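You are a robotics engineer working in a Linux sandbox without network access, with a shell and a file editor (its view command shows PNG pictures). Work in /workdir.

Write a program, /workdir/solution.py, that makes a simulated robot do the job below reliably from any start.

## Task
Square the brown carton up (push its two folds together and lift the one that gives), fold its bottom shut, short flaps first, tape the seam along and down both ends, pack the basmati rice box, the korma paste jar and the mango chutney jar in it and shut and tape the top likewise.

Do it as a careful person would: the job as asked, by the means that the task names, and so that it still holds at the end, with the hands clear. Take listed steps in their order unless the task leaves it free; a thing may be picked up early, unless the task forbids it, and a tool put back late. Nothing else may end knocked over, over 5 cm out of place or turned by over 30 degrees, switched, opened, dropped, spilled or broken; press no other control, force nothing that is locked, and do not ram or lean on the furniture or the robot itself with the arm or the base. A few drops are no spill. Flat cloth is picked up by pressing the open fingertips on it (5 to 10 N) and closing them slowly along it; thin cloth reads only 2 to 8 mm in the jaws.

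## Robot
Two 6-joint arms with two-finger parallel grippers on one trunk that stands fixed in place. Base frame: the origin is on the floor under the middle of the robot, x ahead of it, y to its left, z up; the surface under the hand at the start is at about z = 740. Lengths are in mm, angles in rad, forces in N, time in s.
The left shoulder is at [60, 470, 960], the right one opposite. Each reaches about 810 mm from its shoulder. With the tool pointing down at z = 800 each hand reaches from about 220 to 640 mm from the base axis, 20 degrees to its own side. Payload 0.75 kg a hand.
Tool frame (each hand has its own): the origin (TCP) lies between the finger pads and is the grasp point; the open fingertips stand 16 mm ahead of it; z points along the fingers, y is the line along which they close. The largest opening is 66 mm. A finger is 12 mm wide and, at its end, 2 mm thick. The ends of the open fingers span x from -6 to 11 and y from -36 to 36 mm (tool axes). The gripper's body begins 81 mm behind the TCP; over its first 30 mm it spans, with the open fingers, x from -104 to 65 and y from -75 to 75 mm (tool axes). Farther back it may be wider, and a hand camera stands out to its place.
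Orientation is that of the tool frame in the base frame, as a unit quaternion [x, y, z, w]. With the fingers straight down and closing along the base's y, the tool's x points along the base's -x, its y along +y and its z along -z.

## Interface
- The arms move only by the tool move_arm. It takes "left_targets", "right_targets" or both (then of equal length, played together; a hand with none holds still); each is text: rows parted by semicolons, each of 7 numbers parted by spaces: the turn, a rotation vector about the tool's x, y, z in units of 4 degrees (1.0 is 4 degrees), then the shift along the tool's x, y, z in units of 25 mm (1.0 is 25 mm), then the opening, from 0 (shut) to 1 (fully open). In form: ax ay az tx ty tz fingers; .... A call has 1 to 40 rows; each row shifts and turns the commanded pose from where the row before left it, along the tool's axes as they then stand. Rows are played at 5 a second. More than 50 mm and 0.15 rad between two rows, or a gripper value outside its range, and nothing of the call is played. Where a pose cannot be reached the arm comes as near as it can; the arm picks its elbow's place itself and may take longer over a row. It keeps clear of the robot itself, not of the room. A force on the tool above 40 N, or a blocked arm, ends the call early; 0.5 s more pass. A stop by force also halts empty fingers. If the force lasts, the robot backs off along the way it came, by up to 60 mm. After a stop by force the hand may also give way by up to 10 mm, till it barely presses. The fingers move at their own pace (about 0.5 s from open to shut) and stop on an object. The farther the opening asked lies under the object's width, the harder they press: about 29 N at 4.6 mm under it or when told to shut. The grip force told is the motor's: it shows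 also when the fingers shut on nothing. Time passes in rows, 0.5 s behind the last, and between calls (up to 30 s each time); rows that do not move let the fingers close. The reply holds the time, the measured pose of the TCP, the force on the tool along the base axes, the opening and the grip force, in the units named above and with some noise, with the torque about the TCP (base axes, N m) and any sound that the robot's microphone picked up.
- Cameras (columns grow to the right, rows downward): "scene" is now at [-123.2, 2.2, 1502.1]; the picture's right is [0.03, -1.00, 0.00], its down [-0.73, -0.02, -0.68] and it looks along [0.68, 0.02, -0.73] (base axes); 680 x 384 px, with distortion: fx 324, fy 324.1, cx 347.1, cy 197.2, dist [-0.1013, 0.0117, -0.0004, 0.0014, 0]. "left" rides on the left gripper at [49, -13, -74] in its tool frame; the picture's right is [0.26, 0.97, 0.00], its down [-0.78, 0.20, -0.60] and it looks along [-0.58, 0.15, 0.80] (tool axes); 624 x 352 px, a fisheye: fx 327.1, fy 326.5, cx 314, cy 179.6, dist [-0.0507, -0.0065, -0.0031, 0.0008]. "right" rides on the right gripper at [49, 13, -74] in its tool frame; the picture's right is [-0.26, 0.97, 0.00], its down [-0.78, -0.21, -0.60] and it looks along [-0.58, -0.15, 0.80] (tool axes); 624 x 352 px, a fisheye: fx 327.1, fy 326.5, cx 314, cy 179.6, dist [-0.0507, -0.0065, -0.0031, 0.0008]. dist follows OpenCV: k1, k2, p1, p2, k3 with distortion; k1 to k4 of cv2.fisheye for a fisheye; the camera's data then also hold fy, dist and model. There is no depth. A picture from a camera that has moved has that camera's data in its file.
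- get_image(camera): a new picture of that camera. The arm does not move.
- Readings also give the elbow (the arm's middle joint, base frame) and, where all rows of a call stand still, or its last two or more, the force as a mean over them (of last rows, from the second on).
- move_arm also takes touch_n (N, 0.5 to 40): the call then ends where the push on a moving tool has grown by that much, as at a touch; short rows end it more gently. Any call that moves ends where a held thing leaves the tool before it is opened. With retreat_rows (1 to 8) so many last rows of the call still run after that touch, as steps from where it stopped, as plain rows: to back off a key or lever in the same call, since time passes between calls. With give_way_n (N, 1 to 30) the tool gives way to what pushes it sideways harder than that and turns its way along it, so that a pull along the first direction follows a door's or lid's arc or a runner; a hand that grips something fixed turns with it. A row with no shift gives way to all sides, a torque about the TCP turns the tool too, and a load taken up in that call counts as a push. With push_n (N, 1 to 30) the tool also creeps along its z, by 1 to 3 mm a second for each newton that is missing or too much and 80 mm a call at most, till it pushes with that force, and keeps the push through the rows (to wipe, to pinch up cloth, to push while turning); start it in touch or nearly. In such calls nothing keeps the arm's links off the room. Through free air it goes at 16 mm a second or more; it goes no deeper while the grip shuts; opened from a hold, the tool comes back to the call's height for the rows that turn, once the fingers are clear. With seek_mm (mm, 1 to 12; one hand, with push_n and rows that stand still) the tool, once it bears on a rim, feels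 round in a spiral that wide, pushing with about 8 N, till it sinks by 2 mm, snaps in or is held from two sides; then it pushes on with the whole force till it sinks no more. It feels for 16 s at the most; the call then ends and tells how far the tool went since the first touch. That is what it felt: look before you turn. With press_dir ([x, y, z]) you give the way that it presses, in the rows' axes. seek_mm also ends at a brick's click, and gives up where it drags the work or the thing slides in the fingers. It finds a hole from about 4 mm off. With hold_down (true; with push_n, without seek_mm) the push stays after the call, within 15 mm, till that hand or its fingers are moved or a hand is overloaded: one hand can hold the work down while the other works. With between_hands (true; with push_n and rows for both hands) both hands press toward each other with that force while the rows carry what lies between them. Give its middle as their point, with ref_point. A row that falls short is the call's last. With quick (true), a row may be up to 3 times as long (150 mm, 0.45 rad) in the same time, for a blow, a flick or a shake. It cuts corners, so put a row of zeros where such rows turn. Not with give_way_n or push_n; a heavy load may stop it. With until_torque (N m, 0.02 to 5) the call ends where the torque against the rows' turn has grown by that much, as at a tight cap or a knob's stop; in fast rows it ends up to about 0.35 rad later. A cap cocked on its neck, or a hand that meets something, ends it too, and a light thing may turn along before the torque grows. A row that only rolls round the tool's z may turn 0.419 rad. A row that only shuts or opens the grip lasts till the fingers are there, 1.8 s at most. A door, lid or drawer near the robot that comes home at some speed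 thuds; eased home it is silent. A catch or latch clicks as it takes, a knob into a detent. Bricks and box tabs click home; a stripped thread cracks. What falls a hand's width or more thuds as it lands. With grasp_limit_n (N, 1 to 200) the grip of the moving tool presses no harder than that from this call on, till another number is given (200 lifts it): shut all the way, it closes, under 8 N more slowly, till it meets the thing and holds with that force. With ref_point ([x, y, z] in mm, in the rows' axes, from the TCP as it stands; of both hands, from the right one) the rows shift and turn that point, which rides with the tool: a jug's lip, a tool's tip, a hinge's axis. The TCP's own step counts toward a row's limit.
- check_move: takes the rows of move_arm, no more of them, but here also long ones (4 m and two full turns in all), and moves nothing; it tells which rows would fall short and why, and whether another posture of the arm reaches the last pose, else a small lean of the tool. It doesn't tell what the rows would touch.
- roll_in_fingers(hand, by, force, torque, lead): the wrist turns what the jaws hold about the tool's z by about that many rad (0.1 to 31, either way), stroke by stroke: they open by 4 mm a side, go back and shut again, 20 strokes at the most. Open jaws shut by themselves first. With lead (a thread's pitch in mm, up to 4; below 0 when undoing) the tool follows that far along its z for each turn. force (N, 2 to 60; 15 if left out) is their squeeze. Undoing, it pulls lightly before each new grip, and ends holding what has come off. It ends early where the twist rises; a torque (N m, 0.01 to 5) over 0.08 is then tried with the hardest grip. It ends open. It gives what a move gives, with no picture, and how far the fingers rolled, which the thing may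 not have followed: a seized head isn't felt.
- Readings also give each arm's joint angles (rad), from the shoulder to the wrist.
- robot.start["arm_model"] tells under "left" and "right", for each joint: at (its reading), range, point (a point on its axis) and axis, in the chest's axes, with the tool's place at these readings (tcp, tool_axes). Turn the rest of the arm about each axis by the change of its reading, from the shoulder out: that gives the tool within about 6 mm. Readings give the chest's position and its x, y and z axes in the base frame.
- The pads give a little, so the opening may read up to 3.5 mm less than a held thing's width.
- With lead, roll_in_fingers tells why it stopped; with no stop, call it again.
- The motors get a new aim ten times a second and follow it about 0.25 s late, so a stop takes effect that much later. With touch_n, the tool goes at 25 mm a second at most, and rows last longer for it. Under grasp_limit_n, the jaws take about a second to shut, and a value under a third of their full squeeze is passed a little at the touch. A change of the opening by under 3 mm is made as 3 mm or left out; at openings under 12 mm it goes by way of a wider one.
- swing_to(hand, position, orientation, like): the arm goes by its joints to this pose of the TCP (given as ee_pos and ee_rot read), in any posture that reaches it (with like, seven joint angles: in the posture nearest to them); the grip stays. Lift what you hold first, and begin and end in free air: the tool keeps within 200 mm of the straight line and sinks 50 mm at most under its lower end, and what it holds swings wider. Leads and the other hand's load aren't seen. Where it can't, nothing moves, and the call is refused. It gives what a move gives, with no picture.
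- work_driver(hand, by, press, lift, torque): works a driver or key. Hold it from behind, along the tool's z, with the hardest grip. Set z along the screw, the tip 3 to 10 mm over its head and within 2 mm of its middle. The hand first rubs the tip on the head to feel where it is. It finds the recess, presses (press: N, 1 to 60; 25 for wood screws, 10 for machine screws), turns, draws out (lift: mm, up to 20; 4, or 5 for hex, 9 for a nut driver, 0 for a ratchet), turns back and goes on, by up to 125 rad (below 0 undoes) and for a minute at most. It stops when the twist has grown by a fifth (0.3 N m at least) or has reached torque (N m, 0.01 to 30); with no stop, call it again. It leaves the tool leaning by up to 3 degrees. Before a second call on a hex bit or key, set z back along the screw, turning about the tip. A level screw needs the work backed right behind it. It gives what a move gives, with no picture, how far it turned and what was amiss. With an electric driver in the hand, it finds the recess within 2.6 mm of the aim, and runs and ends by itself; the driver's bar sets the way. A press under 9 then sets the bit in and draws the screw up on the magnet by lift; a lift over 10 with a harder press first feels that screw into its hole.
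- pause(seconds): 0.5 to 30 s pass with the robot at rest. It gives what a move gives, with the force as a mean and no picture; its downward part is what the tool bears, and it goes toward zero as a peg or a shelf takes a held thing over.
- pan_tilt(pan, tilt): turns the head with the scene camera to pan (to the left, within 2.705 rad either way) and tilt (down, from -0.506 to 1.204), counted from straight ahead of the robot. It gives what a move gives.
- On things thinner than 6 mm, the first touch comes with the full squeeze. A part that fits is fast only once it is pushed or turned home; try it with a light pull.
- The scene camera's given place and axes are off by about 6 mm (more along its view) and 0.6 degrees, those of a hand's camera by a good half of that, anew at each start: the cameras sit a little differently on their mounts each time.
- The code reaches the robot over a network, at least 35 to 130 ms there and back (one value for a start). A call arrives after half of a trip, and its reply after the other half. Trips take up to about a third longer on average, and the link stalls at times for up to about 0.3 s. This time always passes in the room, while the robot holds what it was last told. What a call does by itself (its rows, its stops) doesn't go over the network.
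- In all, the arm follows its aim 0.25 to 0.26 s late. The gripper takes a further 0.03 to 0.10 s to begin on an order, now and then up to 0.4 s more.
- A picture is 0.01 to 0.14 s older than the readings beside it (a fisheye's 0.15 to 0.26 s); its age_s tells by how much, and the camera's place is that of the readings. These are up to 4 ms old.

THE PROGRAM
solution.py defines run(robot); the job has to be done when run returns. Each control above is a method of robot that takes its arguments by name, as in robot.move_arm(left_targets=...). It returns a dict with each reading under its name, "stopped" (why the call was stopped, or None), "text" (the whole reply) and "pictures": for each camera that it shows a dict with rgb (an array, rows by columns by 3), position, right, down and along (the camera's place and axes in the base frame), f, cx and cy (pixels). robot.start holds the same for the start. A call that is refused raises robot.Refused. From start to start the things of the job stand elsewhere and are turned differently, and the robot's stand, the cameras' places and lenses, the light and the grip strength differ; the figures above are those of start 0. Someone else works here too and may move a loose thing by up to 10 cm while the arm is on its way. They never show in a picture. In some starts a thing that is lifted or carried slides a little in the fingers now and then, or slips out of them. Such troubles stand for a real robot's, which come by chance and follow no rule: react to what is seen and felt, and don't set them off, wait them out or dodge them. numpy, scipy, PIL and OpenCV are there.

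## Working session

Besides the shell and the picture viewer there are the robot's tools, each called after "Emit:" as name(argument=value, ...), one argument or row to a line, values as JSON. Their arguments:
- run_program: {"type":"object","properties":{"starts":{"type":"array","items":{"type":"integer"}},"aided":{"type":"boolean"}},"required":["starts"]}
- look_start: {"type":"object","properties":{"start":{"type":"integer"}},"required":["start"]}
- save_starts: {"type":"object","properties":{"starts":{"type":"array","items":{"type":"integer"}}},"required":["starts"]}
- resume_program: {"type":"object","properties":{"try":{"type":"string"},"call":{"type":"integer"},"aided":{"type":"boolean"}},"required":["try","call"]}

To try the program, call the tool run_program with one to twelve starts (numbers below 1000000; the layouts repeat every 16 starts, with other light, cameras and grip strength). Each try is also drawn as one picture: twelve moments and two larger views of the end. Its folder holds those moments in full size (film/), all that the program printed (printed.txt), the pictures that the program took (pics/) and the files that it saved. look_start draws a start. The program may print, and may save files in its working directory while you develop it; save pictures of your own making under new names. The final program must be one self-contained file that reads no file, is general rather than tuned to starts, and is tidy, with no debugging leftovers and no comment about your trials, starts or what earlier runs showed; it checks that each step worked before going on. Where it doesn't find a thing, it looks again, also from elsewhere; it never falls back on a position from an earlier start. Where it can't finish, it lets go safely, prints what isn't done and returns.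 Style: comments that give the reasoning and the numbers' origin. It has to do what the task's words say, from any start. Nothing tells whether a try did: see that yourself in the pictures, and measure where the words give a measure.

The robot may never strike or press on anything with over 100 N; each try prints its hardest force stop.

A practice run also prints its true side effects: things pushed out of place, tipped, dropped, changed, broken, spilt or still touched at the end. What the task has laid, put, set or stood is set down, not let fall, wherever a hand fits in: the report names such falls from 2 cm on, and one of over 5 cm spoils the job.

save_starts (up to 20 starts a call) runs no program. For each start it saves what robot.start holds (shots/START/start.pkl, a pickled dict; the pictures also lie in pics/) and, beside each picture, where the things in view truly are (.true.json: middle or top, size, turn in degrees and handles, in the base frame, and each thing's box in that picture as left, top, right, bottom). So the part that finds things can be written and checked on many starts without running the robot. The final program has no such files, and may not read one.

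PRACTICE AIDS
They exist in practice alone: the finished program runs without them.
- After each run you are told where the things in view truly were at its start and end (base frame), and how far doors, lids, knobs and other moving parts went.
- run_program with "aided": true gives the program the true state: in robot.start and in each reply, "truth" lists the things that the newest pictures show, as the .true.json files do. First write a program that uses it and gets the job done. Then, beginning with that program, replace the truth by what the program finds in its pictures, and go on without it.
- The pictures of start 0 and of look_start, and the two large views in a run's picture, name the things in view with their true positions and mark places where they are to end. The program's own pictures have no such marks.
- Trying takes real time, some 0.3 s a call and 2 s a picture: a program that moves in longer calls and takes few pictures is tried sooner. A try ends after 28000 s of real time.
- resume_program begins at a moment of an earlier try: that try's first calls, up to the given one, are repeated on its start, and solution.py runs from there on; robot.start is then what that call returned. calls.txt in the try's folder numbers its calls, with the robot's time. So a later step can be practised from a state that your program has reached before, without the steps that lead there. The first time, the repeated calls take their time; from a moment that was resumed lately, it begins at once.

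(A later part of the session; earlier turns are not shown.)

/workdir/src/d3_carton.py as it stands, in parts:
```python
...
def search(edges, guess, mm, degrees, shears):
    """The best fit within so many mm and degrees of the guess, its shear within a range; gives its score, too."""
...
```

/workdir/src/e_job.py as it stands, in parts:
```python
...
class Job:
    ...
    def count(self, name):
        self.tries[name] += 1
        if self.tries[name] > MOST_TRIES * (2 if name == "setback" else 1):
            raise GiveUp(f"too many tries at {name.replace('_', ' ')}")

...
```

```bash
cd /workdir; cat src/b_arms.py
```

```text
# ------------------------------------------------------------------------------------------------
# The arms
# ------------------------------------------------------------------------------------------------

# Sizes from robot.start["arm_model"]. The upper arm is cranked by 60 mm over its 300 mm.
SHOULDER = {h: vec(60, 470 * SIDE[h], 960) for h in HANDS}
UPPER_ARM, FOREARM, WRIST_TO_TCP = 305.9, 300.0, 199.7
CRANK = np.degrees(np.arctan2(60, 300))
JOINT_LOW = vec(-172, -102, 4, -172, -103, -173)
JOINT_HIGH = vec(172, 69.5, 176, 172, 124, 173)
# From shoulder to wrist. A straighter arm magnifies its joints' friction till the robot stops it for force.
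STRETCH, FULL_STRETCH = 575, 597
TIP = 16             # the fingertips stand this far ahead of the TCP
OPENING = 66
DOWN = tool_axes(-Z, Y)


class Pose(namedtuple("Pose", "p axes grip", defaults=[None])):
    """The TCP's place, the tool's axes and the opening (0 to 1; None leaves it as it is)."""

    def shifted(self, step):
        return self._replace(p=self.p + step)

    def turned(self, axis, degrees, pivot=np.zeros(3)):
        """Turned about a point that is given in the tool's axes."""
        axes = turn(axis, degrees) @ self.axes
        return Pose(self.p + (self.axes - axes) @ pivot, axes, self.grip)

    def gripping(self, grip):
        return self._replace(grip=grip)


# Straight ahead of each shoulder the arms hide nothing of the work from the head's camera.
HOME = {h: Pose(vec(300, 470 * SIDE[h], 1060), DOWN) for h in HANDS}


def stretch(hand, pose):
    return norm(pose.p - WRIST_TO_TCP * pose.axes[:, 2] - SHOULDER[hand])


def joints_for(hand, pose, limit=FULL_STRETCH):
    """Waist, shoulder, elbow, roll, pitch and twist for a pose, with the elbow up; None if too far."""
    d = pose.p - WRIST_TO_TCP * pose.axes[:, 2] - SHOULDER[hand]
    length = norm(d)
    if length > limit:
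        return None
    ahead = unit(level(d))
    side = np.cross(Z, ahead)
    rise = np.arctan2(d[2], d @ ahead) + np.arccos(
        min(1, (UPPER_ARM ** 2 + length ** 2 - FOREARM ** 2) / (2 * UPPER_ARM * length)))
    fore = unit(d - UPPER_ARM * (ahead * np.cos(rise) + Z * np.sin(rise)))
    shoulder = 90 - np.degrees(rise) - CRANK
    elbow = 90 - np.degrees(np.arctan2(fore[2], fore @ ahead)) - shoulder
    _, y, z = pose.axes.T
    up = np.cross(fore, side)
    roll = np.arctan2(z @ side, -(z @ up))
    hinge = side * np.cos(roll) + up * np.sin(roll)
    pitch = np.arccos(np.clip(fore @ z, -1, 1))
    twist = np.arctan2(np.cross(hinge, y) @ z, hinge @ y)
    return vec(bearing(ahead), shoulder, elbow, *np.degrees([roll, pitch, twist]))


def pose_for(hand, joints):
    waist, shoulder, elbow, roll, pitch, twist = joints
    ahead, side = heading(waist), heading(waist + 90)
    upper = ahead * sin(shoulder + CRANK) + Z * cos(shoulder + CRANK)
    fore = ahead * sin(shoulder + elbow) + Z * cos(shoulder + elbow)
    up = np.cross(fore, side)
    z = fore * cos(pitch) + (side * sin(roll) - up * cos(roll)) * sin(pitch)
    hinge = side * cos(roll) + up * sin(roll)
    y = hinge * cos(twist) + np.cross(z, hinge) * sin(twist)
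    return Pose(SHOULDER[hand] + UPPER_ARM * upper + FOREARM * fore + WRIST_TO_TCP * z, tool_axes(z, y))


def bent(hand, pose, angles):
    """The pose that the arm takes when each of its joints turns by a further angle."""
    return pose_for(hand, joints_for(hand, pose, np.inf) + angles).gripping(pose.grip)


def within_reach(hand, pose, axis=None, limit=STRETCH, pivot=np.zeros(3)):
    """The pose, leaned (about the given axis, else toward the shoulder) till the arm reaches it."""
    if axis is None:
        axis = np.cross(pose.axes[:, 2], SHOULDER[hand] - pose.p)
    for degrees in range(60):
        leaned = min((pose.turned(axis, sign * degrees, pivot) for sign in (1, -1)),
                     key=lambda option: stretch(hand, option))
        if stretch(hand, leaned) <= limit and joints_for(hand, leaned)[1] <= 66:
            return leaned
    raise Setback(f"the {hand} hand cannot reach {pose.p.round()}")


def either_way(hand, pose, twist):
    """The jaws grip alike after half a turn: the way round that leaves the last joint nearer to twist."""
    def miss(option):
        return abs(joints_for(hand, within_reach(hand, option))[5] - twist)
    return min((pose, pose._replace(axes=pose.axes @ turn(Z, 180))), key=miss)


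def fingers_at(hand, tip, outward, lean, camera, grip=0):
    """Fingertips at a point, the wrist leaned outward, the hand's camera turned from there by so many degrees."""
    x = turn(Z, camera) @ outward
    axes = turn(np.cross(Z, outward), lean) @ tool_axes(-Z, np.cross(-Z, x))
    return within_reach(hand, Pose(tip - TIP * axes[:, 2], axes, grip))


def overreach(hand, point, force):
    """How far beyond a point the soft arm must aim to push on it with a force (N).

    The waist gives about 0.75 degrees per N m and shoulder and elbow a third of that; along the
    arm only the wrist gives.
    """
    out = level(point - SHOULDER[hand])
    lever = out @ out / 1000
    ahead = unit(out)
    side = np.cross(Z, ahead)
    return (side * (force @ side) * (0.013 * lever + 0.3) + ahead * (force @ ahead) * 0.3
            + Z * force[2] * (0.0045 * lever + 0.2))


class Arms:
    """Moves the arms by absolute poses. The robot takes steps from its last aim, so that is kept here.

    Each joint truly stands some degrees from its reading. All poses outside this class are true ones.
    """

    def __init__(self, robot):
        self.robot, self.reply = robot, robot.start
        self.offsets = {h: np.zeros(6) for h in HANDS}
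        self.aim = {h: self.measured(h).gripping(min(1, self.width(h) / OPENING)) for h in HANDS}

    def call(self, control, **arguments):
        try:
            reply = getattr(self.robot, control)(**arguments)
        except self.robot.Refused as refusal:
            raise Setback(f"{control} was refused: {refusal}") from None
        if "left_ee_pos" in reply:
            self.reply = reply
        return reply

    def reading(self, hand):
        return Pose(vec(*self.reply[hand + "_ee_pos"]), Rotation.from_quat(self.reply[hand + "_ee_rot"]).as_matrix())

    def measured(self, hand):
        return bent(hand, self.reading(hand), self.offsets[hand])

    def as_read(self, hand, pose):
        return bent(hand, pose, -self.offsets[hand])

    def width(self, hand):
        return self.reply[hand + "_width"]

    def holds(self, hand):
        return self.aim[hand].grip == 0 and self.width(hand) > 1.5

    def force(self, hand):
        return vec(*self.reply[hand + "_contact_force"])

    def heard(self, sound):
        return sound in (self.reply.get("heard") or "")

    def play(self, paths, **options):
        """Plays a pose a row for each hand. A call that ends early is a setback."""
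        for hand, path in paths.items():
            joints = [joints_for(hand, pose) for pose in path]
            if any(q is None or (q < JOINT_LOW).any() or (q > JOINT_HIGH).any() for q in joints):
                raise Setback(f"the {hand} arm cannot follow its way to {path[-1].p.round()}")
        for first in range(0, max(map(len, paths.values())), 40):
            rows = {}
            for hand, path in paths.items():
                lines = []
                for pose in path[first:first + 40]:
                    pose = pose.gripping(self.aim[hand].grip if pose.grip is None else pose.grip)
                    start, end = self.as_read(hand, self.aim[hand]), self.as_read(hand, pose)
                    spin = np.degrees(Rotation.from_matrix(start.axes.T @ end.axes).as_rotvec()) / 4
                    shift = start.axes.T @ (end.p - start.p) / 25
                    lines.append(" ".join(f"{n:.4f}" for n in (*spin, *shift, pose.grip)))
                    self.aim[hand] = pose
                rows[hand + "_targets"] = ";".join(lines)
            reply = self.call("move_arm", **rows, **options)
            if reply["stopped"] or "out of reach" in reply["text"] or "clear of" in reply["text"]:
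                for hand in paths:
                    self.aim[hand] = self.measured(hand).gripping(self.aim[hand].grip)
                why = reply["stopped"] or "an arm fell short of its way"
                raise Slip(why) if "left the tool" in why else Setback(why)

    def glide(self, ways, step=30, spin=6, rest=0, **options):
        """Straight lines through each hand's pose or poses, the hands abreast, at most step mm and spin degrees a row."""
        ways = {h: [way] if isinstance(way, Pose) else way for h, way in ways.items()}
        paths = {h: [self.aim[h]] for h in ways}
        for goals in zip(*ways.values()):
            legs = [(paths[h][-1], goal) for h, goal in zip(ways, goals)]
            count = int(np.ceil(max(max(norm(b.p - a.p) / step, angle_between(a.axes, b.axes) / spin, 1)
                                    for a, b in legs)))
            for hand, (a, b) in zip(ways, legs):
                swing = Rotation.from_matrix(a.axes.T @ b.axes).as_rotvec()
                paths[hand] += [Pose(a.p + (b.p - a.p) * t, a.axes @ Rotation.from_rotvec(swing * t).as_matrix(), b.grip)
                                for t in np.arange(1, count + 1) / count]
        self.play({h: path[1:] + path[-1:] * rest for h, path in paths.items()}, **options)

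    def shift(self, steps, **options):
        self.glide({h: self.aim[h].shifted(step) for h, step in steps.items()}, **options)

    def raised(self, hand, height):
        """The hand's aim, straight up to at least this height, leaned if the arm needs that."""
        return within_reach(hand, self.aim[hand].shifted(Z * max(0, height - self.aim[hand].p[2])))

    def grip(self, openings):
        """Four still rows let the fingers get there."""
        self.glide({h: self.aim[h].gripping(opening) for h, opening in openings.items()}, rest=3)

    def let_go(self, openings):
        """Takes the sideways strain out of the arms first, or they would spring off and take a light thing along."""
        self.glide({h: [self.aim[h].shifted(level(self.measured(h).p - self.aim[h].p)).gripping(grip)
                        for grip in (self.aim[h].grip, opening)] for h, opening in openings.items()}, rest=3)

    def swing(self, goals, step=42, spin=7.5):
        """Through free air by the joints, which takes a long turn of the tool the way round that the wrist allows."""
        ends = {h: (joints_for(h, self.aim[h]), joints_for(h, goal)) for h, goal in goals.items()}
        if any(q is None for pair in ends.values() for q in pair):
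            raise Setback("a pose is out of reach")
        count = 1
        while True:
            paths = {h: [pose_for(h, a + (b - a) * t).gripping(goals[h].grip) for t in np.linspace(0, 1, count + 1)]
                     for h, (a, b) in ends.items()}
            if all(norm(b.p - a.p) < step and angle_between(a.axes, b.axes) < spin
                   for path in paths.values() for a, b in zip(path, path[1:])):
                return self.play({h: path[1:] for h, path in paths.items()})
            count += 1 + count // 6

    def put_at(self, hand, pose):
        """The robot's own joint move. Its aim is absolute, so it also mends ours after stops and pushes."""
        goal, sign = self.as_read(hand, pose), -SIDE[hand]
        waist, shoulder, elbow, roll, pitch, twist = np.radians(joints_for(hand, goal, np.inf))
        self.call("swing_to", hand=hand, position=goal.p.tolist(),
                  orientation=Rotation.from_matrix(goal.axes).as_quat().tolist(),
                  like=[float(q) for q in (sign * waist, shoulder, 0, elbow, sign * roll, pitch, sign * twist)])
        self.aim[hand] = pose.gripping(self.aim[hand].grip)

    def settle(self, points, weights=(1, 1, 0), within=5):
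        """Weight and friction leave the tool off its aim: move the aim by the miss. Friction swallows less than 5 mm."""
        for _ in range(2):
            misses = {h: (point - self.measured(h).p) * weights for h, point in points.items()}
            misses = {h: miss for h, miss in misses.items() if norm(miss) > within}
            if not misses:
                return
            self.shift(misses, step=8, rest=1)

    def set_down(self, heights, doubt=4):
        """Lowers hands, which should come to bear within doubt mm of those heights, till they stop following their aim."""
        self.shift({h: Z * min(0, z + 9 - self.measured(h).p[2]) for h, z in heights.items()}, step=8, rest=1)
        sinking = list(heights)
        free = {h: self.force(h)[2] for h in heights}
        for _ in range(11):
            before = {h: self.measured(h).p[2] for h in sinking}
            self.shift({h: -4 * Z for h in sinking}, rest=1)
            borne = {h: self.force(h)[2] - max(free[h], 4) for h in sinking}
            # Well above the table, a hand that stands still is more likely held by its joints' friction.
            sinking = [h for h in sinking if (borne[h] < 14 if before[h] > heights[h] + doubt
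                                              else borne[h] < 5 and before[h] - self.measured(h).p[2] > 1.5)]
            if not sinking:
                return
        raise Setback(f"the {sinking[0]} hand does not come down where the table should be")

    @staticmethod
    def aside(hand, pose, height):
        """A pose over the work and nearer to the hand's shoulder, where the tool can turn clear of the other hand."""
        p = pose.p + 110 * unit(level(SHOULDER[hand] - pose.p))
        return within_reach(hand, pose._replace(p=vec(p[0], p[1], max(p[2], height))))

    def come(self, goals, height):
        """From home to poses over the work, whose highest part the fingertips clear at the given height."""
        self.swing({h: self.aside(h, goal, height) for h, goal in goals.items()})
        self.glide({h: [within_reach(h, goal.shifted(Z * max(0, height - goal.p[2]))), goal]
                    for h, goal in goals.items()}, step=25, rest=1)

    def leave(self, hands, height):
        """Straight up to the given height, aside and home."""
        ways = {}
        for hand in hands:
            over = self.raised(hand, height)
            ways[hand] = [over, self.aside(hand, over, height)]
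        self.glide(ways, step=20)
        for hand in hands:
            self.put_at(hand, HOME[hand])
```

```bash
cd /workdir; W=140 ./sl 64 21 21 136 | grep -v score | sed -n 18,52p; echo; W=140 ./sl 44 19 19 136 | grep -v score | sed -n 20,52p
```

```text
 [438] l [294 -17 862] e[0 -3 9] F[-1 2 15] w65.3 | (349,-49) 59 lw=88
 [439] l [296 -17 862] e[2 -3 8] F[0 0 13] w45.2 | (350,-51) 59 lw=88
 [440] carton_by_hands 0.1s: upright [354.5 -51.4] psi 58.9 sh 90 flaps [90 90 90 90 90 90 90 90] | err [-4.6 2.1] -0.2 true sh 88 [90 90 90
 [441] r [400 -543 967] e[0 1 -1] F[0 -2 3] w59.4 | (350,-51) 59 lw=88
 [442] r [399 -544 827] e[-1 0 -1] F[2 0 5] w59.4 | (350,-51) 59 lw=88
 [443] gun_under_hand 0.3s: [461.8 -525.9] 2 err [15.8 -2.9] -0
 [444] r [396 -544 812] e[0 1 -1] F[2 -1 5] w59.4 | (350,-51) 59 lw=88
 [445] r [408 -543 766] e[-4 1 -2] F[-4 1 4] w59.4 | (350,-51) 59 lw=88
 [446] r [409 -543 766] e[-4 2 -2] F[-3 1 8] w21.8 | (350,-51) 59 lw=88
 [447] r [406 -542 950] e[-6 2 -18] F[2 1 -10] w21.8 | est [-469 -328 96] true [-462 -335 100]
 [448] r [559 -263 1006] e[-3 -2 -15] F[-14 -1 -6] w21.8 | est [-170 -71 7] true [-162 -76 13]
 [449] r [589 -211 980] e[-4 -2 -16] F[-16 -4 -4] w21.8 | est [-170 -12 -19] true [-164 -17 -15]
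 [450] roller 0.1s: [185.5 35. 10. ] guess [186. 35. 12.] at [-170.6 -14.4 828.2] true [-164.2 -16.6 831.8]
 [451] r [590 -218 938] e[-2 -1 -12] F[-2 0 -1] w21.8 | est [-149 -2 -35] true [-143 -5 -31]
 >>[452] heard: rip, snap, rip
 [452] r [560 -216 925] e[12 -26 -25] F[20 -1 -8] w21.8 | est [-124 -13 -51] true [-123 -11 -52] RIP RIP
 [453] r [556 -213 924] e[13 -26 -26] F[20 -1 -8] w22.4 | est [-120 -12 -52] true [-122 -6 -57]
 [454] r [553 -213 924] e[14 -29 -26] F[20 -2 -8] w22.4 | est [-117 -13 -52] true [-123 -5 -59]
 >>[455] heard: snap, rip
 [455] r [553 -208 952] e[13 -27 -32] F[8 -3 -11] w22.4 | est [-117 -9 -26] true [-121 -3 -33] RIP
 [456] r [554 -207 973] e[15 -28 -30] F[8 -2 -11] w22.4 | est [-116 -8 -5] true [-121 -1 -12] RIP
 [457] r [531 -173 1016] e[4 -7 -26] F[11 3 -6] w22.1 | est [-105 0 16] true [-102 11 17]
 [458] r [496 -134 1041] e[2 0 -29] F[11 5 -4] w21.8 | est [-91 0 19] true [-85 9 21]
 [459] r [495 -134 1033] e[1 0 -29] F[12 6 4] w21.8 | est [-90 6 12] true [-81 14 15]
 [460] roller 0.1s: [185. 35. 23.] guess [185.5 35. 10. ] at [-90.1 18.6 858.7] true [-80.7 13.9 862.3]
 >>[461] heard: snap, rip
 [461] r [453 -118 1033] e[2 -1 8] F[11 6 3] w21.8 | est [-48 11 11] true [-38 7 15] RIP
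 [462] r [396 -93 1034] e[3 -1 9] F[9 6 3] w21.8 | est [14 6 12] true [23 3 15] RIP RIP
 [463] l [292 -8 876] e[-2 6 -23] F[0 -1 -7] w44.6 | est [14 6 12] true [23 3 15]
 [464] l [345 28 887] e[-4 2 -6] F[-8 8 1] w66.0 | est [14 6 12] true [23 3 15]
 [465] l [350 21 862] e[1 -5 15] F[-2 4 19] w66.0 | est [15 6 12] true [25 2 15]
 [466] carton_by_hands 0.1s: upright [354.9 -52.5] psi 59.1 sh 90 flaps [90 90 90 90 90 90 90 90] | err [-5.6 1.3] -0.0 true sh 88 [90 90 90
 [467] roller 0.1s: [187. 35. 24.] guess [185. 35. 23.] at [15.1 6.8 856.6] true [25.4 2. 862.2]
 [468] r [354 -75 1034] e[2 0 8] F[8 7 4] w21.8 | est [59 -1 10] true [70 -6 16] RIP RIP
 [469] r [311 -52 1031] e[-3 1 6] F[3 6 -1] w21.8 | est [108 -3 8] true [119 -7 13] RIP

 [416] carton_by_hands 0.1s: upright [353.9 -53.4] psi 59.3 sh 90 flaps [90 90 90 90 90 90 90 90] | err [1.6 1.2] 0.9 true sh 87 [90 90 90 9
 [417] r [406 -632 967] e[0 1 -1] F[1 -2 5] w59.2 | (355,-56) 58 lw=87
 [418] r [405 -633 827] e[-1 0 -1] F[2 -2 3] w59.2 | (355,-56) 58 lw=87
 [419] gun_under_hand 0.3s: [472.9 -615.9] 10 err [12.9 4.1] 0
 [420] r [407 -641 809] e[-4 4 -4] F[-3 5 4] w59.2 | (355,-55) 58 lw=87
 [421] r [411 -646 809] e[-5 3 -4] F[-4 6 3] w59.2 | (355,-55) 58 lw=87
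 [422] r [427 -642 765] e[-4 3 -3] F[-5 3 5] w59.2 | (355,-55) 58 lw=87
 [423] r [427 -642 764] e[-4 3 -4] F[-5 3 6] w21.8 | (355,-55) 58 lw=87
 [424] r [426 -641 948] e[-5 4 -20] F[1 0 -11] w21.8 | est [-523 -375 93] true [-519 -384 94]
 [425] r [560 -263 1006] e[-3 -2 -15] F[-14 -1 -6] w21.8 | est [-171 -70 7] true [-172 -74 13]
 [426] r [590 -210 979] e[-3 -1 -17] F[-16 -4 -4] w21.8 | est [-170 -10 -20] true [-171 -15 -12]
 [427] roller 0.1s: [182.5 35. 10.5] guess [186. 35. 12.] at [-171.8 -11.2 830.2] true [-170.5 -15.4 835. ]
 [428] r [588 -218 936] e[-3 -1 -12] F[3 0 0] w21.8 | est [-147 -1 -34] true [-148 -5 -30]
 [429] r [561 -217 923] e[13 -25 -25] F[20 0 -7] w21.9 | est [-127 -10 -50] true [-128 -13 -46] RIP
 [430] r [559 -213 938] e[12 -25 -32] F[7 -2 -12] w22.0 | est [-124 -10 -36] true [-129 -15 -38]
 [431] r [588 -219 933] e[-3 -2 -15] F[-15 -2 -4] w22.0 | est [-147 -2 -36] true [-152 -6 -38] RIP
 >>[432] heard: snap, rip
 [432] r [559 -215 924] e[16 -26 -24] F[20 0 -7] w22.0 | est [-124 -9 -49] true [-130 -11 -51] RIP
 [433] r [555 -216 926] e[20 -32 -22] F[22 -2 -7] w22.0 | est [-124 -9 -49] true [-128 -12 -50]
 >>[434] heard: snap, rip
 [434] r [552 -211 942] e[16 -29 -30] F[8 -3 -12] w22.4 | est [-120 -10 -35] true [-128 -14 -40] RIP
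 [435] r [552 -209 966] e[18 -31 -32] F[8 -3 -12] w22.6 | est [-119 -8 -11] true [-127 -13 -17] RIP
 [436] r [532 -177 1014] e[7 -9 -28] F[7 1 -8] w22.4 | est [-109 0 17] true [-117 -4 13] RIP
 [437] r [497 -135 1040] e[4 0 -29] F[11 4 -6] w21.8 | est [-93 2 21] true [-93 -1 23]
 [438] r [498 -136 1030] e[5 -1 -31] F[12 6 4] w21.8 | est [-94 9 12] true [-92 2 14] RIP
 [439] roller 0.1s: [183. 35. 6.5] guess [182.5 35. 10.5] at [-93.4 4.9 858.3] true [-92.4 2. 861. ]
 [440] r [456 -117 1030] e[7 -2 8] F[11 6 2] w21.8 | est [-49 0 11] true [-47 -3 14] RIP RIP
 [441] r [401 -84 1030] e[8 -2 8] F[10 6 5] w21.8 | est [15 1 11] true [18 -1 15] RIP RIP
 [442] l [294 -7 876] e[-2 7 -22] F[0 -1 -6] w44.1 | est [15 2 11] true [18 -1 15]
 [443] l [344 27 886] e[-3 3 -7] F[-9 8 1] w66.0 | est [15 2 11] true [18 -1 15]
 [444] l [350 20 863] e[2 -4 17] F[-4 3 19] w66.0 | est [15 1 11] true [18 -1 15]
 [445] carton_by_hands 0.1s: upright [355. -54.2] psi 59.3 sh 90 flaps [90 90 90 90 90 90 90 90] | err [0.3 1.3] 0.9 true sh 87 [90 90 90 90
 [446] roller 0.1s: [183.5 35. 6.5] guess [183. 35. 6.5] at [15.1 1.4 857.2] true [18.2 -0.8 861.6]
```

```bash
cd /workdir; cat src/d4_eyes.py; grep -n "def roller_in" -A28 src/d2_things.py
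```

```text
class Eyes:
    """Takes the pictures and finds the things of the job in them."""

    def __init__(self, arms):
        self.arms, self.mounts = arms, {camera: np.zeros(6) for camera in CAMERAS}

    def shot(self, camera, scale=1):
        view = View(self.arms.call("get_image", camera=camera)["pictures"][camera], scale)
        return Shot(camera, view, self.arms.reading(camera) if camera in HANDS else None)

    def view(self, camera="scene", scale=1):
        shot = self.shot(camera, scale)
        shot.view.eye, shot.view.axes = true_camera(shot, self.arms.offsets, self.mounts)
        return shot.view

    def calibrate(self, carton):
        """Hands and cameras are up to 20 mm and 6 degrees from where they are read; looks at the table take that out."""
        arms, shots = self.arms, [self.shot("scene")]
        # One hand comes in over the middle as the other goes out.
        for left, right in zip(LOOKS, LOOKS[::-1]):
            arms.swing({"left": pose_for("left", left).gripping(1), "right": pose_for("right", right * MIRROR).gripping(1)})
            arms.call("pause", seconds=0.5)
            shots += [self.shot(hand) for hand in HANDS]
        arms.offsets, self.mounts = calibration(shots, surface_with(carton.frame))
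        for hand in HANDS:
            arms.put_at(hand, HOME[hand])

    def find(self, what, hand, detect, least, view=None):
        """Tries the head's camera, then the hand's own from four places, its picture shrunk to the head's scale."""
        score, found = detect(view or self.view())
        if score >= least:
            return found
        for x, y in ((300, 470), (420, 330), (300, 240), (360, 60)):
            self.arms.swing({hand: within_reach(hand, Pose(vec(x, y * SIDE[hand], 1060), DOWN, 1))})
            score, found = detect(self.view(hand, 0.5))
            if score >= least:
                self.arms.put_at(hand, HOME[hand])
                return found
        raise Setback(f"the {what} is nowhere to be seen")

    def carton(self, expected, before, lost):
        """The carton after a step, which may have left it as before; with lost, it may be anywhere near."""
        ranges = {k: (int(min(pair)) - 16, min(int(max(pair)) + 16, 108 if k % 4 < 2 else 92))
                  for k, pair in enumerate(zip(expected.flaps, before.flaps)) if np.ptp(pair) > 15}
        if lost and expected.stance == BOTTOM_UP and max(expected.flaps[2:]) < 25:
            ranges = dict.fromkeys((0, 1), (-12, 108))

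        def detect(view):
            edges, reach = Edges(view), (170, 44) if lost else (110, 16)
            score, carton = located(edges, expected, *reach)
            if before is not expected:
                other_score, other = located(edges, before, *reach)
                if other_score > 1.1 * score:
                    score, carton = other_score, other
            if lost and ranges:
                carton = located(edges, fit_flaps(edges, carton, ranges), 0, 0)[1]
            return score, fit_flaps(edges, carton, ranges)

        # The score is in mm of edge, each worth about 0.3: even the shut carton has more than 350.
        return self.find("carton", "right", detect, 270)

    def carton_by_hands(self, guess, mm=0):
        """The carton while the hands hide part of it."""
        return located(Edges(self.view()), guess, mm, 12)[1]

    def carton_under_hand(self, hand, carton):
        """The hand's camera errs as the hand's readings do, so the frame that it sees is the right one for that hand."""
        return Frame(carton.frame.c + offset_in(self.view(hand, 0.3), carton), carton.frame.psi)

    def goods(self, names, last):
        view = self.view()
        return {name: self.find(name, "left", rice_in if name == RICE else lambda v: jar_in(v, name, last.get(name)), 0.5, view)
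                for name in names}

    def good_under_hand(self, name, good):
        score, seen = top_in(self.view("left"), name, good)
        if score < (0.55 if name == RICE else 0.8):
            raise Setback(f"the {name} is not under the hand")
        return seen

    def room(self, name, goods):
        return room_in(self.view(), name, goods)

    def gun(self):
        return self.find("tape gun", "right", gun_in, 0.5)

    def gun_under_hand(self, gun):
        score, seen = handle_in(self.view("right"), gun)
        if score < 0.7:
            raise Setback("the tape gun is not under the hand")
        return seen

    def roller(self, guess, along):
        """The roller in the right tool's axes."""
        view, hand = self.view(), self.arms.measured("right")
        lying = hand.axes @ turn(Y, -GUN_LEAN)
        score, seen = roller_in(view, lying[:, (1, 0, 2)] * (-1, 1, -1), hand.p + hand.axes @ guess, along)
        return hand.axes.T @ (seen - hand.p) if score > 0.55 else guess

    def tape_on(self, carton):
        """The share of the seam under tape, and its lengths down both ends; the right hand looks behind the carton."""
        view = self.view()
        if tape_along(view, carton) < 0.5:
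            return 0, 0, 0
        pose = Pose(carton.frame.at(-205, -15, HINGE[carton.stance] + 60), turn(Z, carton.frame.psi + 90) @ DOWN, 1)
        self.arms.swing({"right": within_reach("right", pose)})
        behind = self.view("right", 0.3)
        behind.eye -= offset_in(behind, carton._replace(flaps=SHUT[carton.stance]))
        self.arms.put_at("right", HOME["right"])
        return tape_along(view, carton), tape_down(view, carton, 1), tape_down(behind, carton, -1)
183:def roller_in(view, axes, roller, along):
184-    """The held gun's roller: a small black end beside the foot of a band of tape. Gives a score of about 1, too.
185-
186-    Between the flat pads the gun can slide along itself, by so many mm at most, and swing along the roller's axle.
187-    """
188-    tape = coloured(tints(view), ORANGE)
189-    dark = np.minimum(cv2.morphologyEx(np.log(view.rgb[..., 0] + 20), cv2.MORPH_BLACKHAT, np.ones((9, 9))), 1.2)
190-    band = np.linspace(-18, 18, 5)
191-    parts = ((dark, np.vstack([arc(7, 27, count=8), arc(3, 27, count=4)])), (-0.5 * dark, arc(12, 41, count=8)),
192-             (0.3 * tape, patch(0, (-6, 2, 8), band)), (-0.3 * tape, patch(0, (18, 22), band)))
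193-
194-    def score(shifts):
195-        return sum(view.sample(image, roller + points @ axes.T + (shifts @ axes.T[1:])[:, None]).mean(-1)
196-                   for image, points in parts) - ((shifts / (5 * along, 70)) ** 2).sum(1)
197-
198-    fit, best = climb(score, lattice((0, 0), (along, 40), (along // 2, 20)), (2, 2), 2)
199-    return fit, roller + best @ axes.T[1:]
200-
201-
202-def room_in(view, name, goods):
203-    """A function that tells how far points on the table are from anything but bare pine and the good of that name."""
204-    step, (x0, y0) = 3, (120, -60)
205-    x, y = np.mgrid[x0:760:step, y0:640:step]
206-    table = np.dstack([x, y, np.full(x.shape, TABLE)])
207-    tint = view.sample(tints(view), table)
208-    bright = view.sample(np.log(blurred(view.rgb[..., 1], 0.6) + 10), table)
209-    # Wooden things have the table's colour, but unlike its grain, their edges also run away from the robot.
210-    edgy = abs(cv2.Sobel(blurred(bright, 1), cv2.CV_32F, 1, 0, scale=1 / 8))
211-    # Where the light is too much for the camera, pine looks pale, too.
```

```bash
cd /workdir; grep -n "tape_on" runs/136_start64/log.txt runs/136_start58/log.txt | cut -c1-110; ls runs/136_start64/p | sed -n '1,400p' | awk '$0>="499" && $0<="510"' | tr '\n' ' '; ls runs/136_start58/p | awk '$0>="519" && $0<="526"' | tr '\n' ' '; cat work/pk.py
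```

```text
runs/136_start64/log.txt:234:   [209] tape_on 0.1s: (0, 0, 0)
runs/136_start64/log.txt:323:   [289] tape_on 0.3s: (np.float64(1.0), 66, 60)
runs/136_start64/log.txt:485:   [421] tape_on 0.1s: (0, 0, 0)
runs/136_start64/log.txt:581:   [505] tape_on 0.3s: (np.float64(0.7560975609756098), 68, 68)
runs/136_start64/log.txt:664:   [577] tape_on 0.2s: (np.float64(0.8536585365853658), 68, 68)
runs/136_start64/log.txt:746:   [648] tape_on 0.3s: (np.float64(0.8536585365853658), 68, 68)
runs/136_start64/log.txt:826:   [717] tape_on 0.2s: (np.float64(0.8536585365853658), 68, 68)
runs/136_start64/log.txt:907:   [787] tape_on 0.2s: (np.float64(0.8536585365853658), 68, 68)
runs/136_start64/log.txt:988:   [857] tape_on 0.3s: (np.float64(0.8536585365853658), 68, 68)
runs/136_start64/log.txt:1071:   [929] tape_on 0.3s: (np.float64(0.8536585365853658), 68, 68)
runs/136_start58/log.txt:159:   [153] tape_on 0.1s: (0, 0, 0)
runs/136_start58/log.txt:250:   [234] tape_on 0.3s: (np.float64(0.7317073170731707), 68, 62)
runs/136_start58/log.txt:328:   [304] tape_on 0.3s: (np.float64(1.0), 68, 60)
runs/136_start58/log.txt:496:   [442] tape_on 0.1s: (0, 0, 0)
runs/136_start58/log.txt:591:   [525] tape_on 0.2s: (np.float64(0.6341463414634146), 68, 68)
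runs/136_start58/log.txt:674:   [597] tape_on 0.3s: (np.float64(0.6585365853658537), 68, 68)
runs/136_start58/log.txt:759:   [671] tape_on 0.2s: (np.float64(0.7560975609756098), 68, 68)
runs/136_start58/log.txt:842:   [742] tape_on 0.2s: (np.float64(0.7560975609756098), 68, 68)
runs/136_start58/log.txt:924:   [813] tape_on 0.3s: (np.float64(0.8536585365853658), 68, 68)
runs/136_start58/log.txt:1006:   [885] tape_on 0.3s: (np.float64(1.0), 68, 68)
499s.pkl 500s.pkl 501s.pkl 502s.pkl 504r.pkl 506s.pkl 509.true 509s.pkl 519s.pkl 520.true 520s.pkl 521s.pkl 522s.pkl 524r.pkl # pk.py out scale cols files... : montage of pickled pictures
import sys,pickle,numpy as np,cv2
out,sc,cols=sys.argv[1],float(sys.argv[2]),int(sys.argv[3]); ims=[]
for f in sys.argv[4:]:
    crop=None
    if ':' in f: f,c=f.split(':'); crop=list(map(int,c.split(',')))
    a=pickle.load(open(f,'rb'))[0]['rgb']
    if crop: a=a[crop[1]:crop[3],crop[0]:crop[2]]
    a=cv2.resize(np.ascontiguousarray(a),None,fx=sc,fy=sc,interpolation=cv2.INTER_CUBIC); cv2.putText(a,f.replace('runs/','')[-24:],(2,12),0,.4,(255,255,0),1); ims.append(a)
h=max(a.shape[0] for a in ims); w=max(a.shape[1] for a in ims); rows=-(-len(ims)//cols)
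M=np.zeros((h*rows,w*cols,3),np.uint8)
for i,a in enumerate(ims): M[i//cols*h:i//cols*h+a.shape[0],i%cols*w:i%cols*w+a.shape[1]]=a
cv2.imwrite(out,M[...,::-1])
```

```bash
cd /workdir; c=300,130,450,260; python3 work/pk.py work/a.png 3 3 runs/136_start64/p/502s.pkl:$c runs/136_start58/p/522s.pkl:$c runs/136_start58/p/231s.pkl:$c runs/136_start64/p/460s.pkl:$c runs/136_start64/p/467s.pkl:$c runs/136_start44/p/446s.pkl:$c
```

```text
(no output)
```

View /workdir/work/a.png

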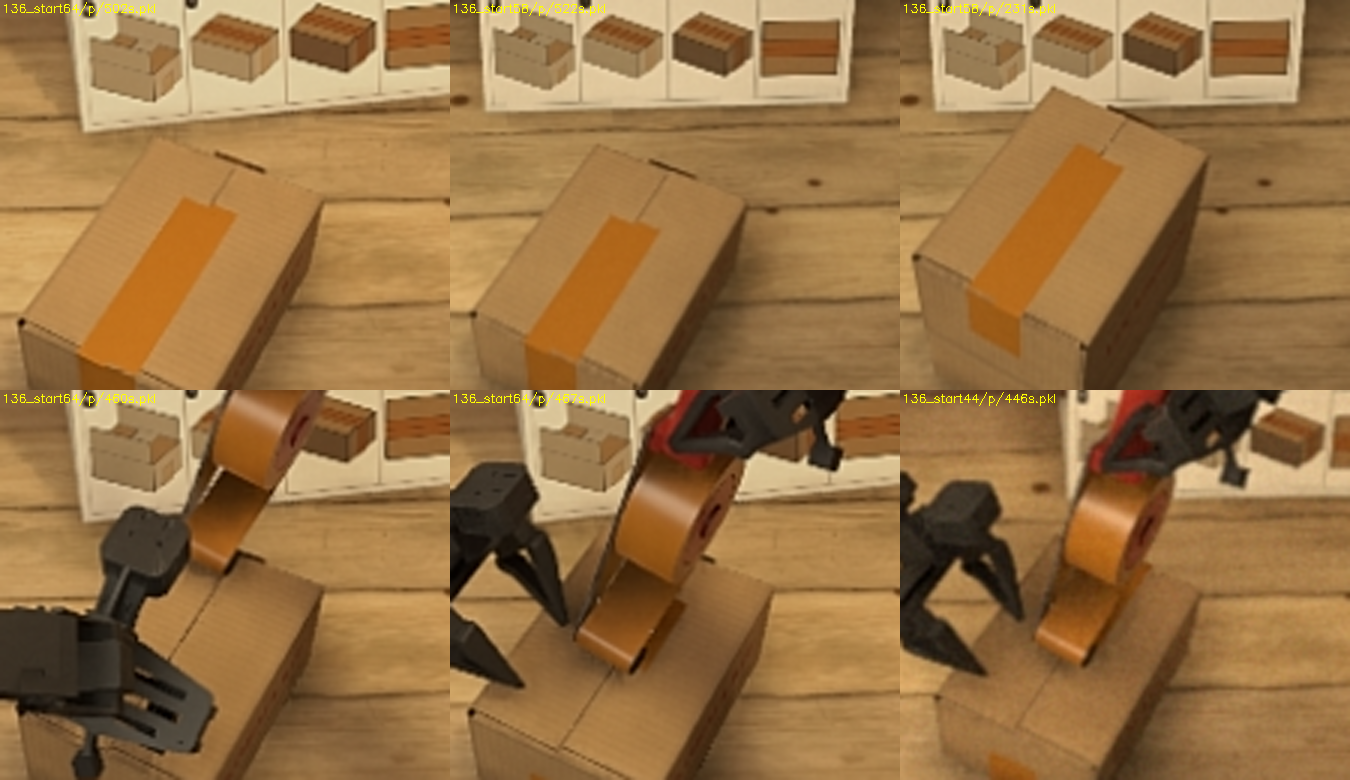

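```bash
cd /workdir; cat > work/sn2.py <<'E'
import re,sys,glob,numpy as np
for f in sorted(glob.glob(f'/workdir/runs/{sys.argv[1]}*/log.txt')):
    err=np.zeros(2); out=[]; n=0; snap=''
    for l in open(f):
        m=re.search(r'carton_by_hands.*err \[([^]]*)\] (\S+)',l)
        if m: err=np.array(m[1].split(),float); dpsi=float(m[2])
        m=re.search(r'\[(\d+)\] roller .*?: \[([^]]*)\]',l)
        if m:
            n+=1
            if n==1: out.append('@'+m[1])
            if n<3: out.append('R%d'%float(m[2].split()[2]))
        if 'heard' in l and 'snap' in l: snap='S'
        m=re.search(r'^  \[(\d+)\] r.*true \[([^]]*)\](.*)',l)
        if m and n in(1,2):
            u,w,z=np.array(m[2].split(),float); u+=err[0]; w+=err[1]-np.radians(dpsi)*u
            if u>-140: out.append((f'z{z:.0f}' if z<5 else f'u{u:.0f}')+f':{w:.0f}'+snap+'r'*m[3].count('RIP'))
        if m: snap=''
        m=re.search(r'tape_on .*?: (.*)',l)
        if m and out: s=eval(m[1]); print(f.split('/')[-2][-2:],*out,'=> u%.0f'%(110-220*s[0]),s[2]); out=[]; n=0
E
python3 work/sn2.py 136 | cut -c1-200
```

```text
43 @211 R14 z-48:-11r z-54:-10 z-56:-11 z-31:-11r z-13:-9r u-125:-2 u-101:-3r u-98:2 R12 u-53:-1r u14:1rr => u-110 58
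43 @443 R28 z-47:-7r z-48:-9 z-39:-9 z-54:-7Sr z-58:-11 z-58:-12 z-34:-11Sr z-15:-9r u-123:-4 u-89:-3 u-87:3r R21 u-42:3rr u20:3rr => u-110 68
44 @207 R12 z-52:-9 z-53:-13 z-35:-9r z-15:-10r u-118:-3 u-97:-2 u-97:3r R8 u-48:-2rr u17:-2rr => u-110 60
44 @427 R10 z-46:-10r z-38:-12 z-51:-8Sr z-50:-9 z-40:-11Sr z-17:-10r u-115:-1r u-91:2 u-90:5r R6 u-45:-1rr u20:-0rr => u-110 68
50 @217 R14 z-48:-4 z-53:-5 z-32:-6r z-12:-4r u-119:2 u-101:0 u-99:5r R12 u-53:-0r u13:-1rr => u-110 60
50 @426 R12 z-49:-8r z-52:-7Sr z-38:-9Sr z-14:-8rr u-99:5 u-96:1 u-91:3r R8 u-45:0rr u17:1rr => u-110 68
53 @255 R11 z-50:-4 z-53:-5 z-28:-2r z-9:1r u-122:6 u-100:5r u-98:8 R16 u-49:-1r u12:-4rrr => u-110 60
53 @469 R9 z-55:-3r z-59:-0 z-36:6Sr z-14:8r u-99:17 u-93:12 u-89:18 R20 u-45:12Sr u16:2rr => u-72 68
53 @537 R10 z-51:-4Srr z-52:-3 z-38:2Sr z-13:4r u-102:14 u-89:11 u-85:16 R21 u-43:5r u19:-3rr => u-110 68
57 @249 R26 z-55:-6 z-62:-8 z-63:-8 z-35:-9r z-17:-8r z0:-1r u-97:1r u-94:5 R25 u-50:-0r u17:4rr => u-110 60
57 @466 R18 z-50:-7Srr z-58:-10 z-59:-9 z-32:-10Sr z-16:-8 u-123:-4 u-88:-5 u-88:2Sr R10 u-43:1rr u22:-1rr => u-110 0
57 @540 R12 z-52:11r z-60:10 z-62:9 z-36:8Sr z-15:10 u-124:18 u-92:18 u-86:26 R12 u-40:20 u20:18S => u-110 0
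57 @613 R22 z-57:-10r z-63:-10r z-64:-11 z-37:-9Srr z-20:-8r u-124:1r u-90:-4 u-86:2r R22 u-41:-4r u22:-7rr => u-110 68
58 @182 R12 z-52:-5 z-56:-6 z-36:-0r z-12:2rr u-124:5 u-95:9 u-93:13 R24 u-46:6 u19:2Srr => u-51 62
58 @253 R22 z-40:-2 z-52:-8 z-41:-7r z-20:-6r u-113:-5r u-81:1r u-78:4 R20 u-33:2rr u33:6rr => u-110 60
58 @471 R10 z-49:-6Srr z-58:3 z-59:3 z-31:3Sr z-14:3r u-114:12 u-92:15 u-86:20 R25 u-42:13 u16:8Srr => u-30 68
58 @543 R12 z-55:-1Srr z-59:5 z-60:5 z-34:5Sr z-11:8r u-115:13 u-87:13 u-81:24 R25 u-42:17 u21:7Sr => u-35 68
58 @616 R9 z-54:-2Srr z-61:5 z-61:4 z-34:5Sr z-14:8r u-103:19 u-91:18 u-86:22 R22 u-41:13 u19:5Srr => u-56 68
58 @689 R8 z-51:-3Srr z-60:5 z-62:5 z-33:6Sr z-15:9r u-114:18 u-96:20 u-90:24 R23 u-46:18 u18:8Sr => u-56 68
58 @761 R11 z-50:-5Srr z-55:-7 z-36:2Sr z-13:2r u-108:13 u-102:14 u-92:18 R22 u-50:9Sr u13:2rr => u-78 68
58 @831 R13 z-51:-2Srr z-57:2 z-57:1 z-35:4Sr z-11:4r u-103:15 u-96:12 u-88:17 R23 u-44:8r u16:3rr => u-110 68
61 @178 R22 z-52:-7 z-54:-8 z-55:-10 z-35:-8r z-13:-5r u-113:1 u-100:0 u-96:4r R19 u-48:1rr u15:3rr => u-110 58
61 @395 R21 z-51:-9Srr z-54:-10 z-38:-9Sr z-15:-8rr u-98:4 u-92:-4 u-86:3r R17 u-42:1rr u18:-1rr => u-110 68
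62 @219 R29 z-48:-7 z-53:-7 z-55:-10 z-33:-8r z-14:-7r z1:-3 u-104:2 u-102:6r R28 u-54:1rr u6:4rr => u-110 60
63 @243 R13 z-49:-12r z-52:-14 z-33:-13r z-12:-11r u-120:-5 u-96:-0 u-96:4r R11 u-50:-3rr u16:-3rr => u-110 58
63 @465 R14 z-46:-7r z-48:-9 z-40:-9Srr z-12:-5rr u-98:4 u-92:-1 u-88:4r R10 u-43:1rr u21:1rr => u-110 68
64 @238 R10 z-48:-4 z-50:-4 z-32:-0r z-8:3r u-118:6 u-100:10 u-99:11r R14 u-49:2rr u16:3rr => u-110 60
64 @450 R10 z-52:-9Srr z-57:-4 z-59:-3 z-33:-1Sr z-12:1r u-107:13 u-90:11 u-86:16 R23 u-43:9Sr u18:5rr => u-56 68
64 @524 R11 z-52:-4Srr z-57:-3 z-33:3Sr z-15:5r u-100:16 u-91:13 u-86:19 R23 u-44:9Sr u19:4rr => u-78 68
64 @595 R10 z-52:-6Srr z-55:-3 z-34:5Sr z-11:8r u-101:18 u-92:15 u-87:19 R21 u-44:10Sr u19:1rr => u-78 68
64 @666 R6 z-51:-2r z-54:-1 z-36:9Sr z-12:12r u-102:23 u-93:19 u-88:22 R20 u-46:12Sr u16:2rr => u-78 68
64 @735 R8 z-52:-0Srr z-53:-0 z-37:7Sr z-12:12r u-104:23 u-90:16 u-88:23 R22 u-47:14 u16:4Srr => u-78 68
64 @805 R10 z-51:-3Srr z-53:-1 z-34:9Sr z-9:12r u-102:23 u-91:19 u-87:25 R25 u-45:15 u19:6Srr => u-78 68
64 @875 R11 z-49:-3Srr z-56:1 z-57:2 z-30:7Sr z-12:9r u-100:17 u-91:18 u-87:21 R24 u-43:13 u18:3Srr => u-78 68
67 @179 R9 z-48:-6r z-51:-8 z-31:-7r z-8:-4r u-120:1 u-103:2 u-99:4r R10 u-53:-0r u9:-3rr => u-110 62
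67 @394 R23 z-45:-13r z-45:-13 z-34:-13r z-12:-9r u-102:-4r u-94:-5 u-86:0 R20 u-43:-5rr u19:-4rr => u-110 68
68 @199 R20 z-51:-3 z-55:-6 z-33:-4r z-13:-2r z0:-1 u-105:5 u-101:9r R20 u-55:3r u6:1rr => u-110 60
68 @449 R19 z-46:-5r z-50:-7Sr z-34:-8Sr z-12:-5r u-104:5 u-99:3 u-94:4r R15 u-48:1rr u14:-5rr => u-110 68
```

```bash
cd /workdir; sed -e 's/if m and n in(1,2):/if m and n==3:/; s/if u>-140:/if 40<u<150 and z<20:/; s/if n<3: out/if n==3: out/; s/,s\[2\])/,s[1])/' work/sn2.py > work/sn3.py; python3 work/sn3.py 136 | cut -c1-170 | awk '!seen[$1]++ || seen[$1]==2'
```

```text
43 @211 R14 u64:-3rr u114:-7r u121:-14 u130:-11 z-9:-8 z-14:-11 z-29:-9r z-36:-9 z-36:-10 z-38:-8 z-50:-7r z-57:-8 z-47:-6 => u-110 68
43 @443 R21 u62:2rr u114:-6r u130:-7 z-8:-0 z-9:-2 z-29:-1r z-37:-0 z-37:-1 z-37:-1 z-45:1 z-55:2r z-46:-0Sr => u-110 68
44 @207 R7 u61:-5rr u106:-5r u129:-14 z-8:-8 z-11:-8 z-26:-8r z-35:-7 z-49:-7r z-57:-6 z-48:-4 => u-110 68
44 @427 R6 u61:-3rr u104:-3r u104:-15 z-7:-6 z-11:-7 z-27:-11r z-31:-12 z-34:-12 z-49:-10r z-54:-9 z-43:-11Sr => u-110 68
50 @217 R11 u55:1r u100:-1rr u118:-5 z-8:-1 z-12:-0 z-29:-2r z-36:-2 z-61:-0r z-50:1 => u-110 66
50 @426 R7 u60:-1r u109:-1rr u107:-9 z-5:1 z-9:0 z-27:-3r z-28:-4 z-32:-4 z-52:-2r z-40:-1 => u-110 68
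53 @255 R16 u56:-1r u99:-3rr u125:-9 z-7:-3 z-7:-2 z-25:-2r z-32:-2 z-54:-2r z-43:-1 => u-110 68
53 @469 R21 u59:1rr u100:-2r u98:-13 z-7:1 z-10:-1 z-24:-2r z-29:1r z-56:1r z-48:5Sr => u-72 68
57 @249 R27 u61:1rr u107:-0r u129:-10 z-13:-2 z-21:0 z-41:1r z-48:2r z-69:5 z-73:3 z-60:5 => u-110 68
57 @466 R10 u63:-2rr u111:-4r u103:-10 u129:-4 z-9:2 z-13:-1 z-31:-4 z-38:-8r z-42:-15 z-48:-13r z-52:-9 z-44:-12 => u-110 68
58 @182 R25 u55:-5r u100:-6rr u124:-16 z-8:-9 z-9:-8 z-25:-6r z-33:-8 z-49:-6r z-58:-8 z-46:-6 => u-51 68
58 @253 R23 u61:-0r u109:-2rr u131:-10 z-10:-4 z-15:-4 z-25:-4r z-35:-3 z-50:-4r z-60:-5 z-49:-1 => u-110 68
61 @178 R21 u64:-2rr u106:-3r u130:-12 z-9:-4 z-11:-5 z-25:-5r z-35:-6 z-52:-4r z-59:-4 z-46:-4 => u-110 68
61 @395 R17 u64:-2rr u105:-5r u107:-15 u128:-8 z-7:-2 z-13:-2 z-28:-7r z-30:-6 z-33:-3 z-43:0 z-52:-1r z-41:2 => u-110 68
62 @219 R30 u53:-0r u97:-5rr u123:-12 z-8:-5 z-16:-8 z-24:-10r z-33:-9 z-55:-6r z-56:-8 z-46:-5 => u-110 68
63 @243 R11 u61:-7rr u109:-9r u129:-18 z-10:-8 z-16:-11 z-26:-12r z-28:-10 z-35:-10 z-51:-9r z-56:-8 z-47:-8 => u-110 66
63 @465 R10 u64:-2rr u115:-7r u110:-11 u136:-8 z-24:-3r z-28:-5 z-30:-5 z-38:-1 z-48:-0r z-40:-1 => u-110 68
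64 @238 R14 u59:-3rr u109:-3r u132:-11 z-8:-6 z-14:-6 z-27:-6r z-36:-6 z-50:-5r z-56:-3 z-46:-2 => u-110 66
64 @450 R24 u64:-5rr u113:-6r u108:-16 z-13:-6 z-23:-8r z-25:-9r z-28:-8 z-48:-4r z-52:-4 z-43:-4 => u-56 68
67 @179 R10 u59:-2r u102:-1rr u126:-9 z-6:-1 z-15:-3 z-23:-2r z-35:-5 z-49:-1r z-56:-3 z-46:-1 => u-110 68
67 @394 R20 u62:-7rr u109:-7r u109:-17 z-20:-8 z-24:-8r z-27:-9 z-37:-4 z-45:-5r z-35:-5 => u-110 68
68 @199 R22 u52:-1rr u92:-3r u118:-11 z-8:-4 z-12:-6 z-26:-6r z-33:-6 z-53:-4r z-57:-5 z-46:1 => u-110 68
68 @449 R16 u64:-4rr u107:-9r u108:-20 u134:-14 z-9:-11 z-23:-11 z-27:-10r z-31:-8 z-41:-6 z-48:-4r z-36:-4 => u-110 68
```

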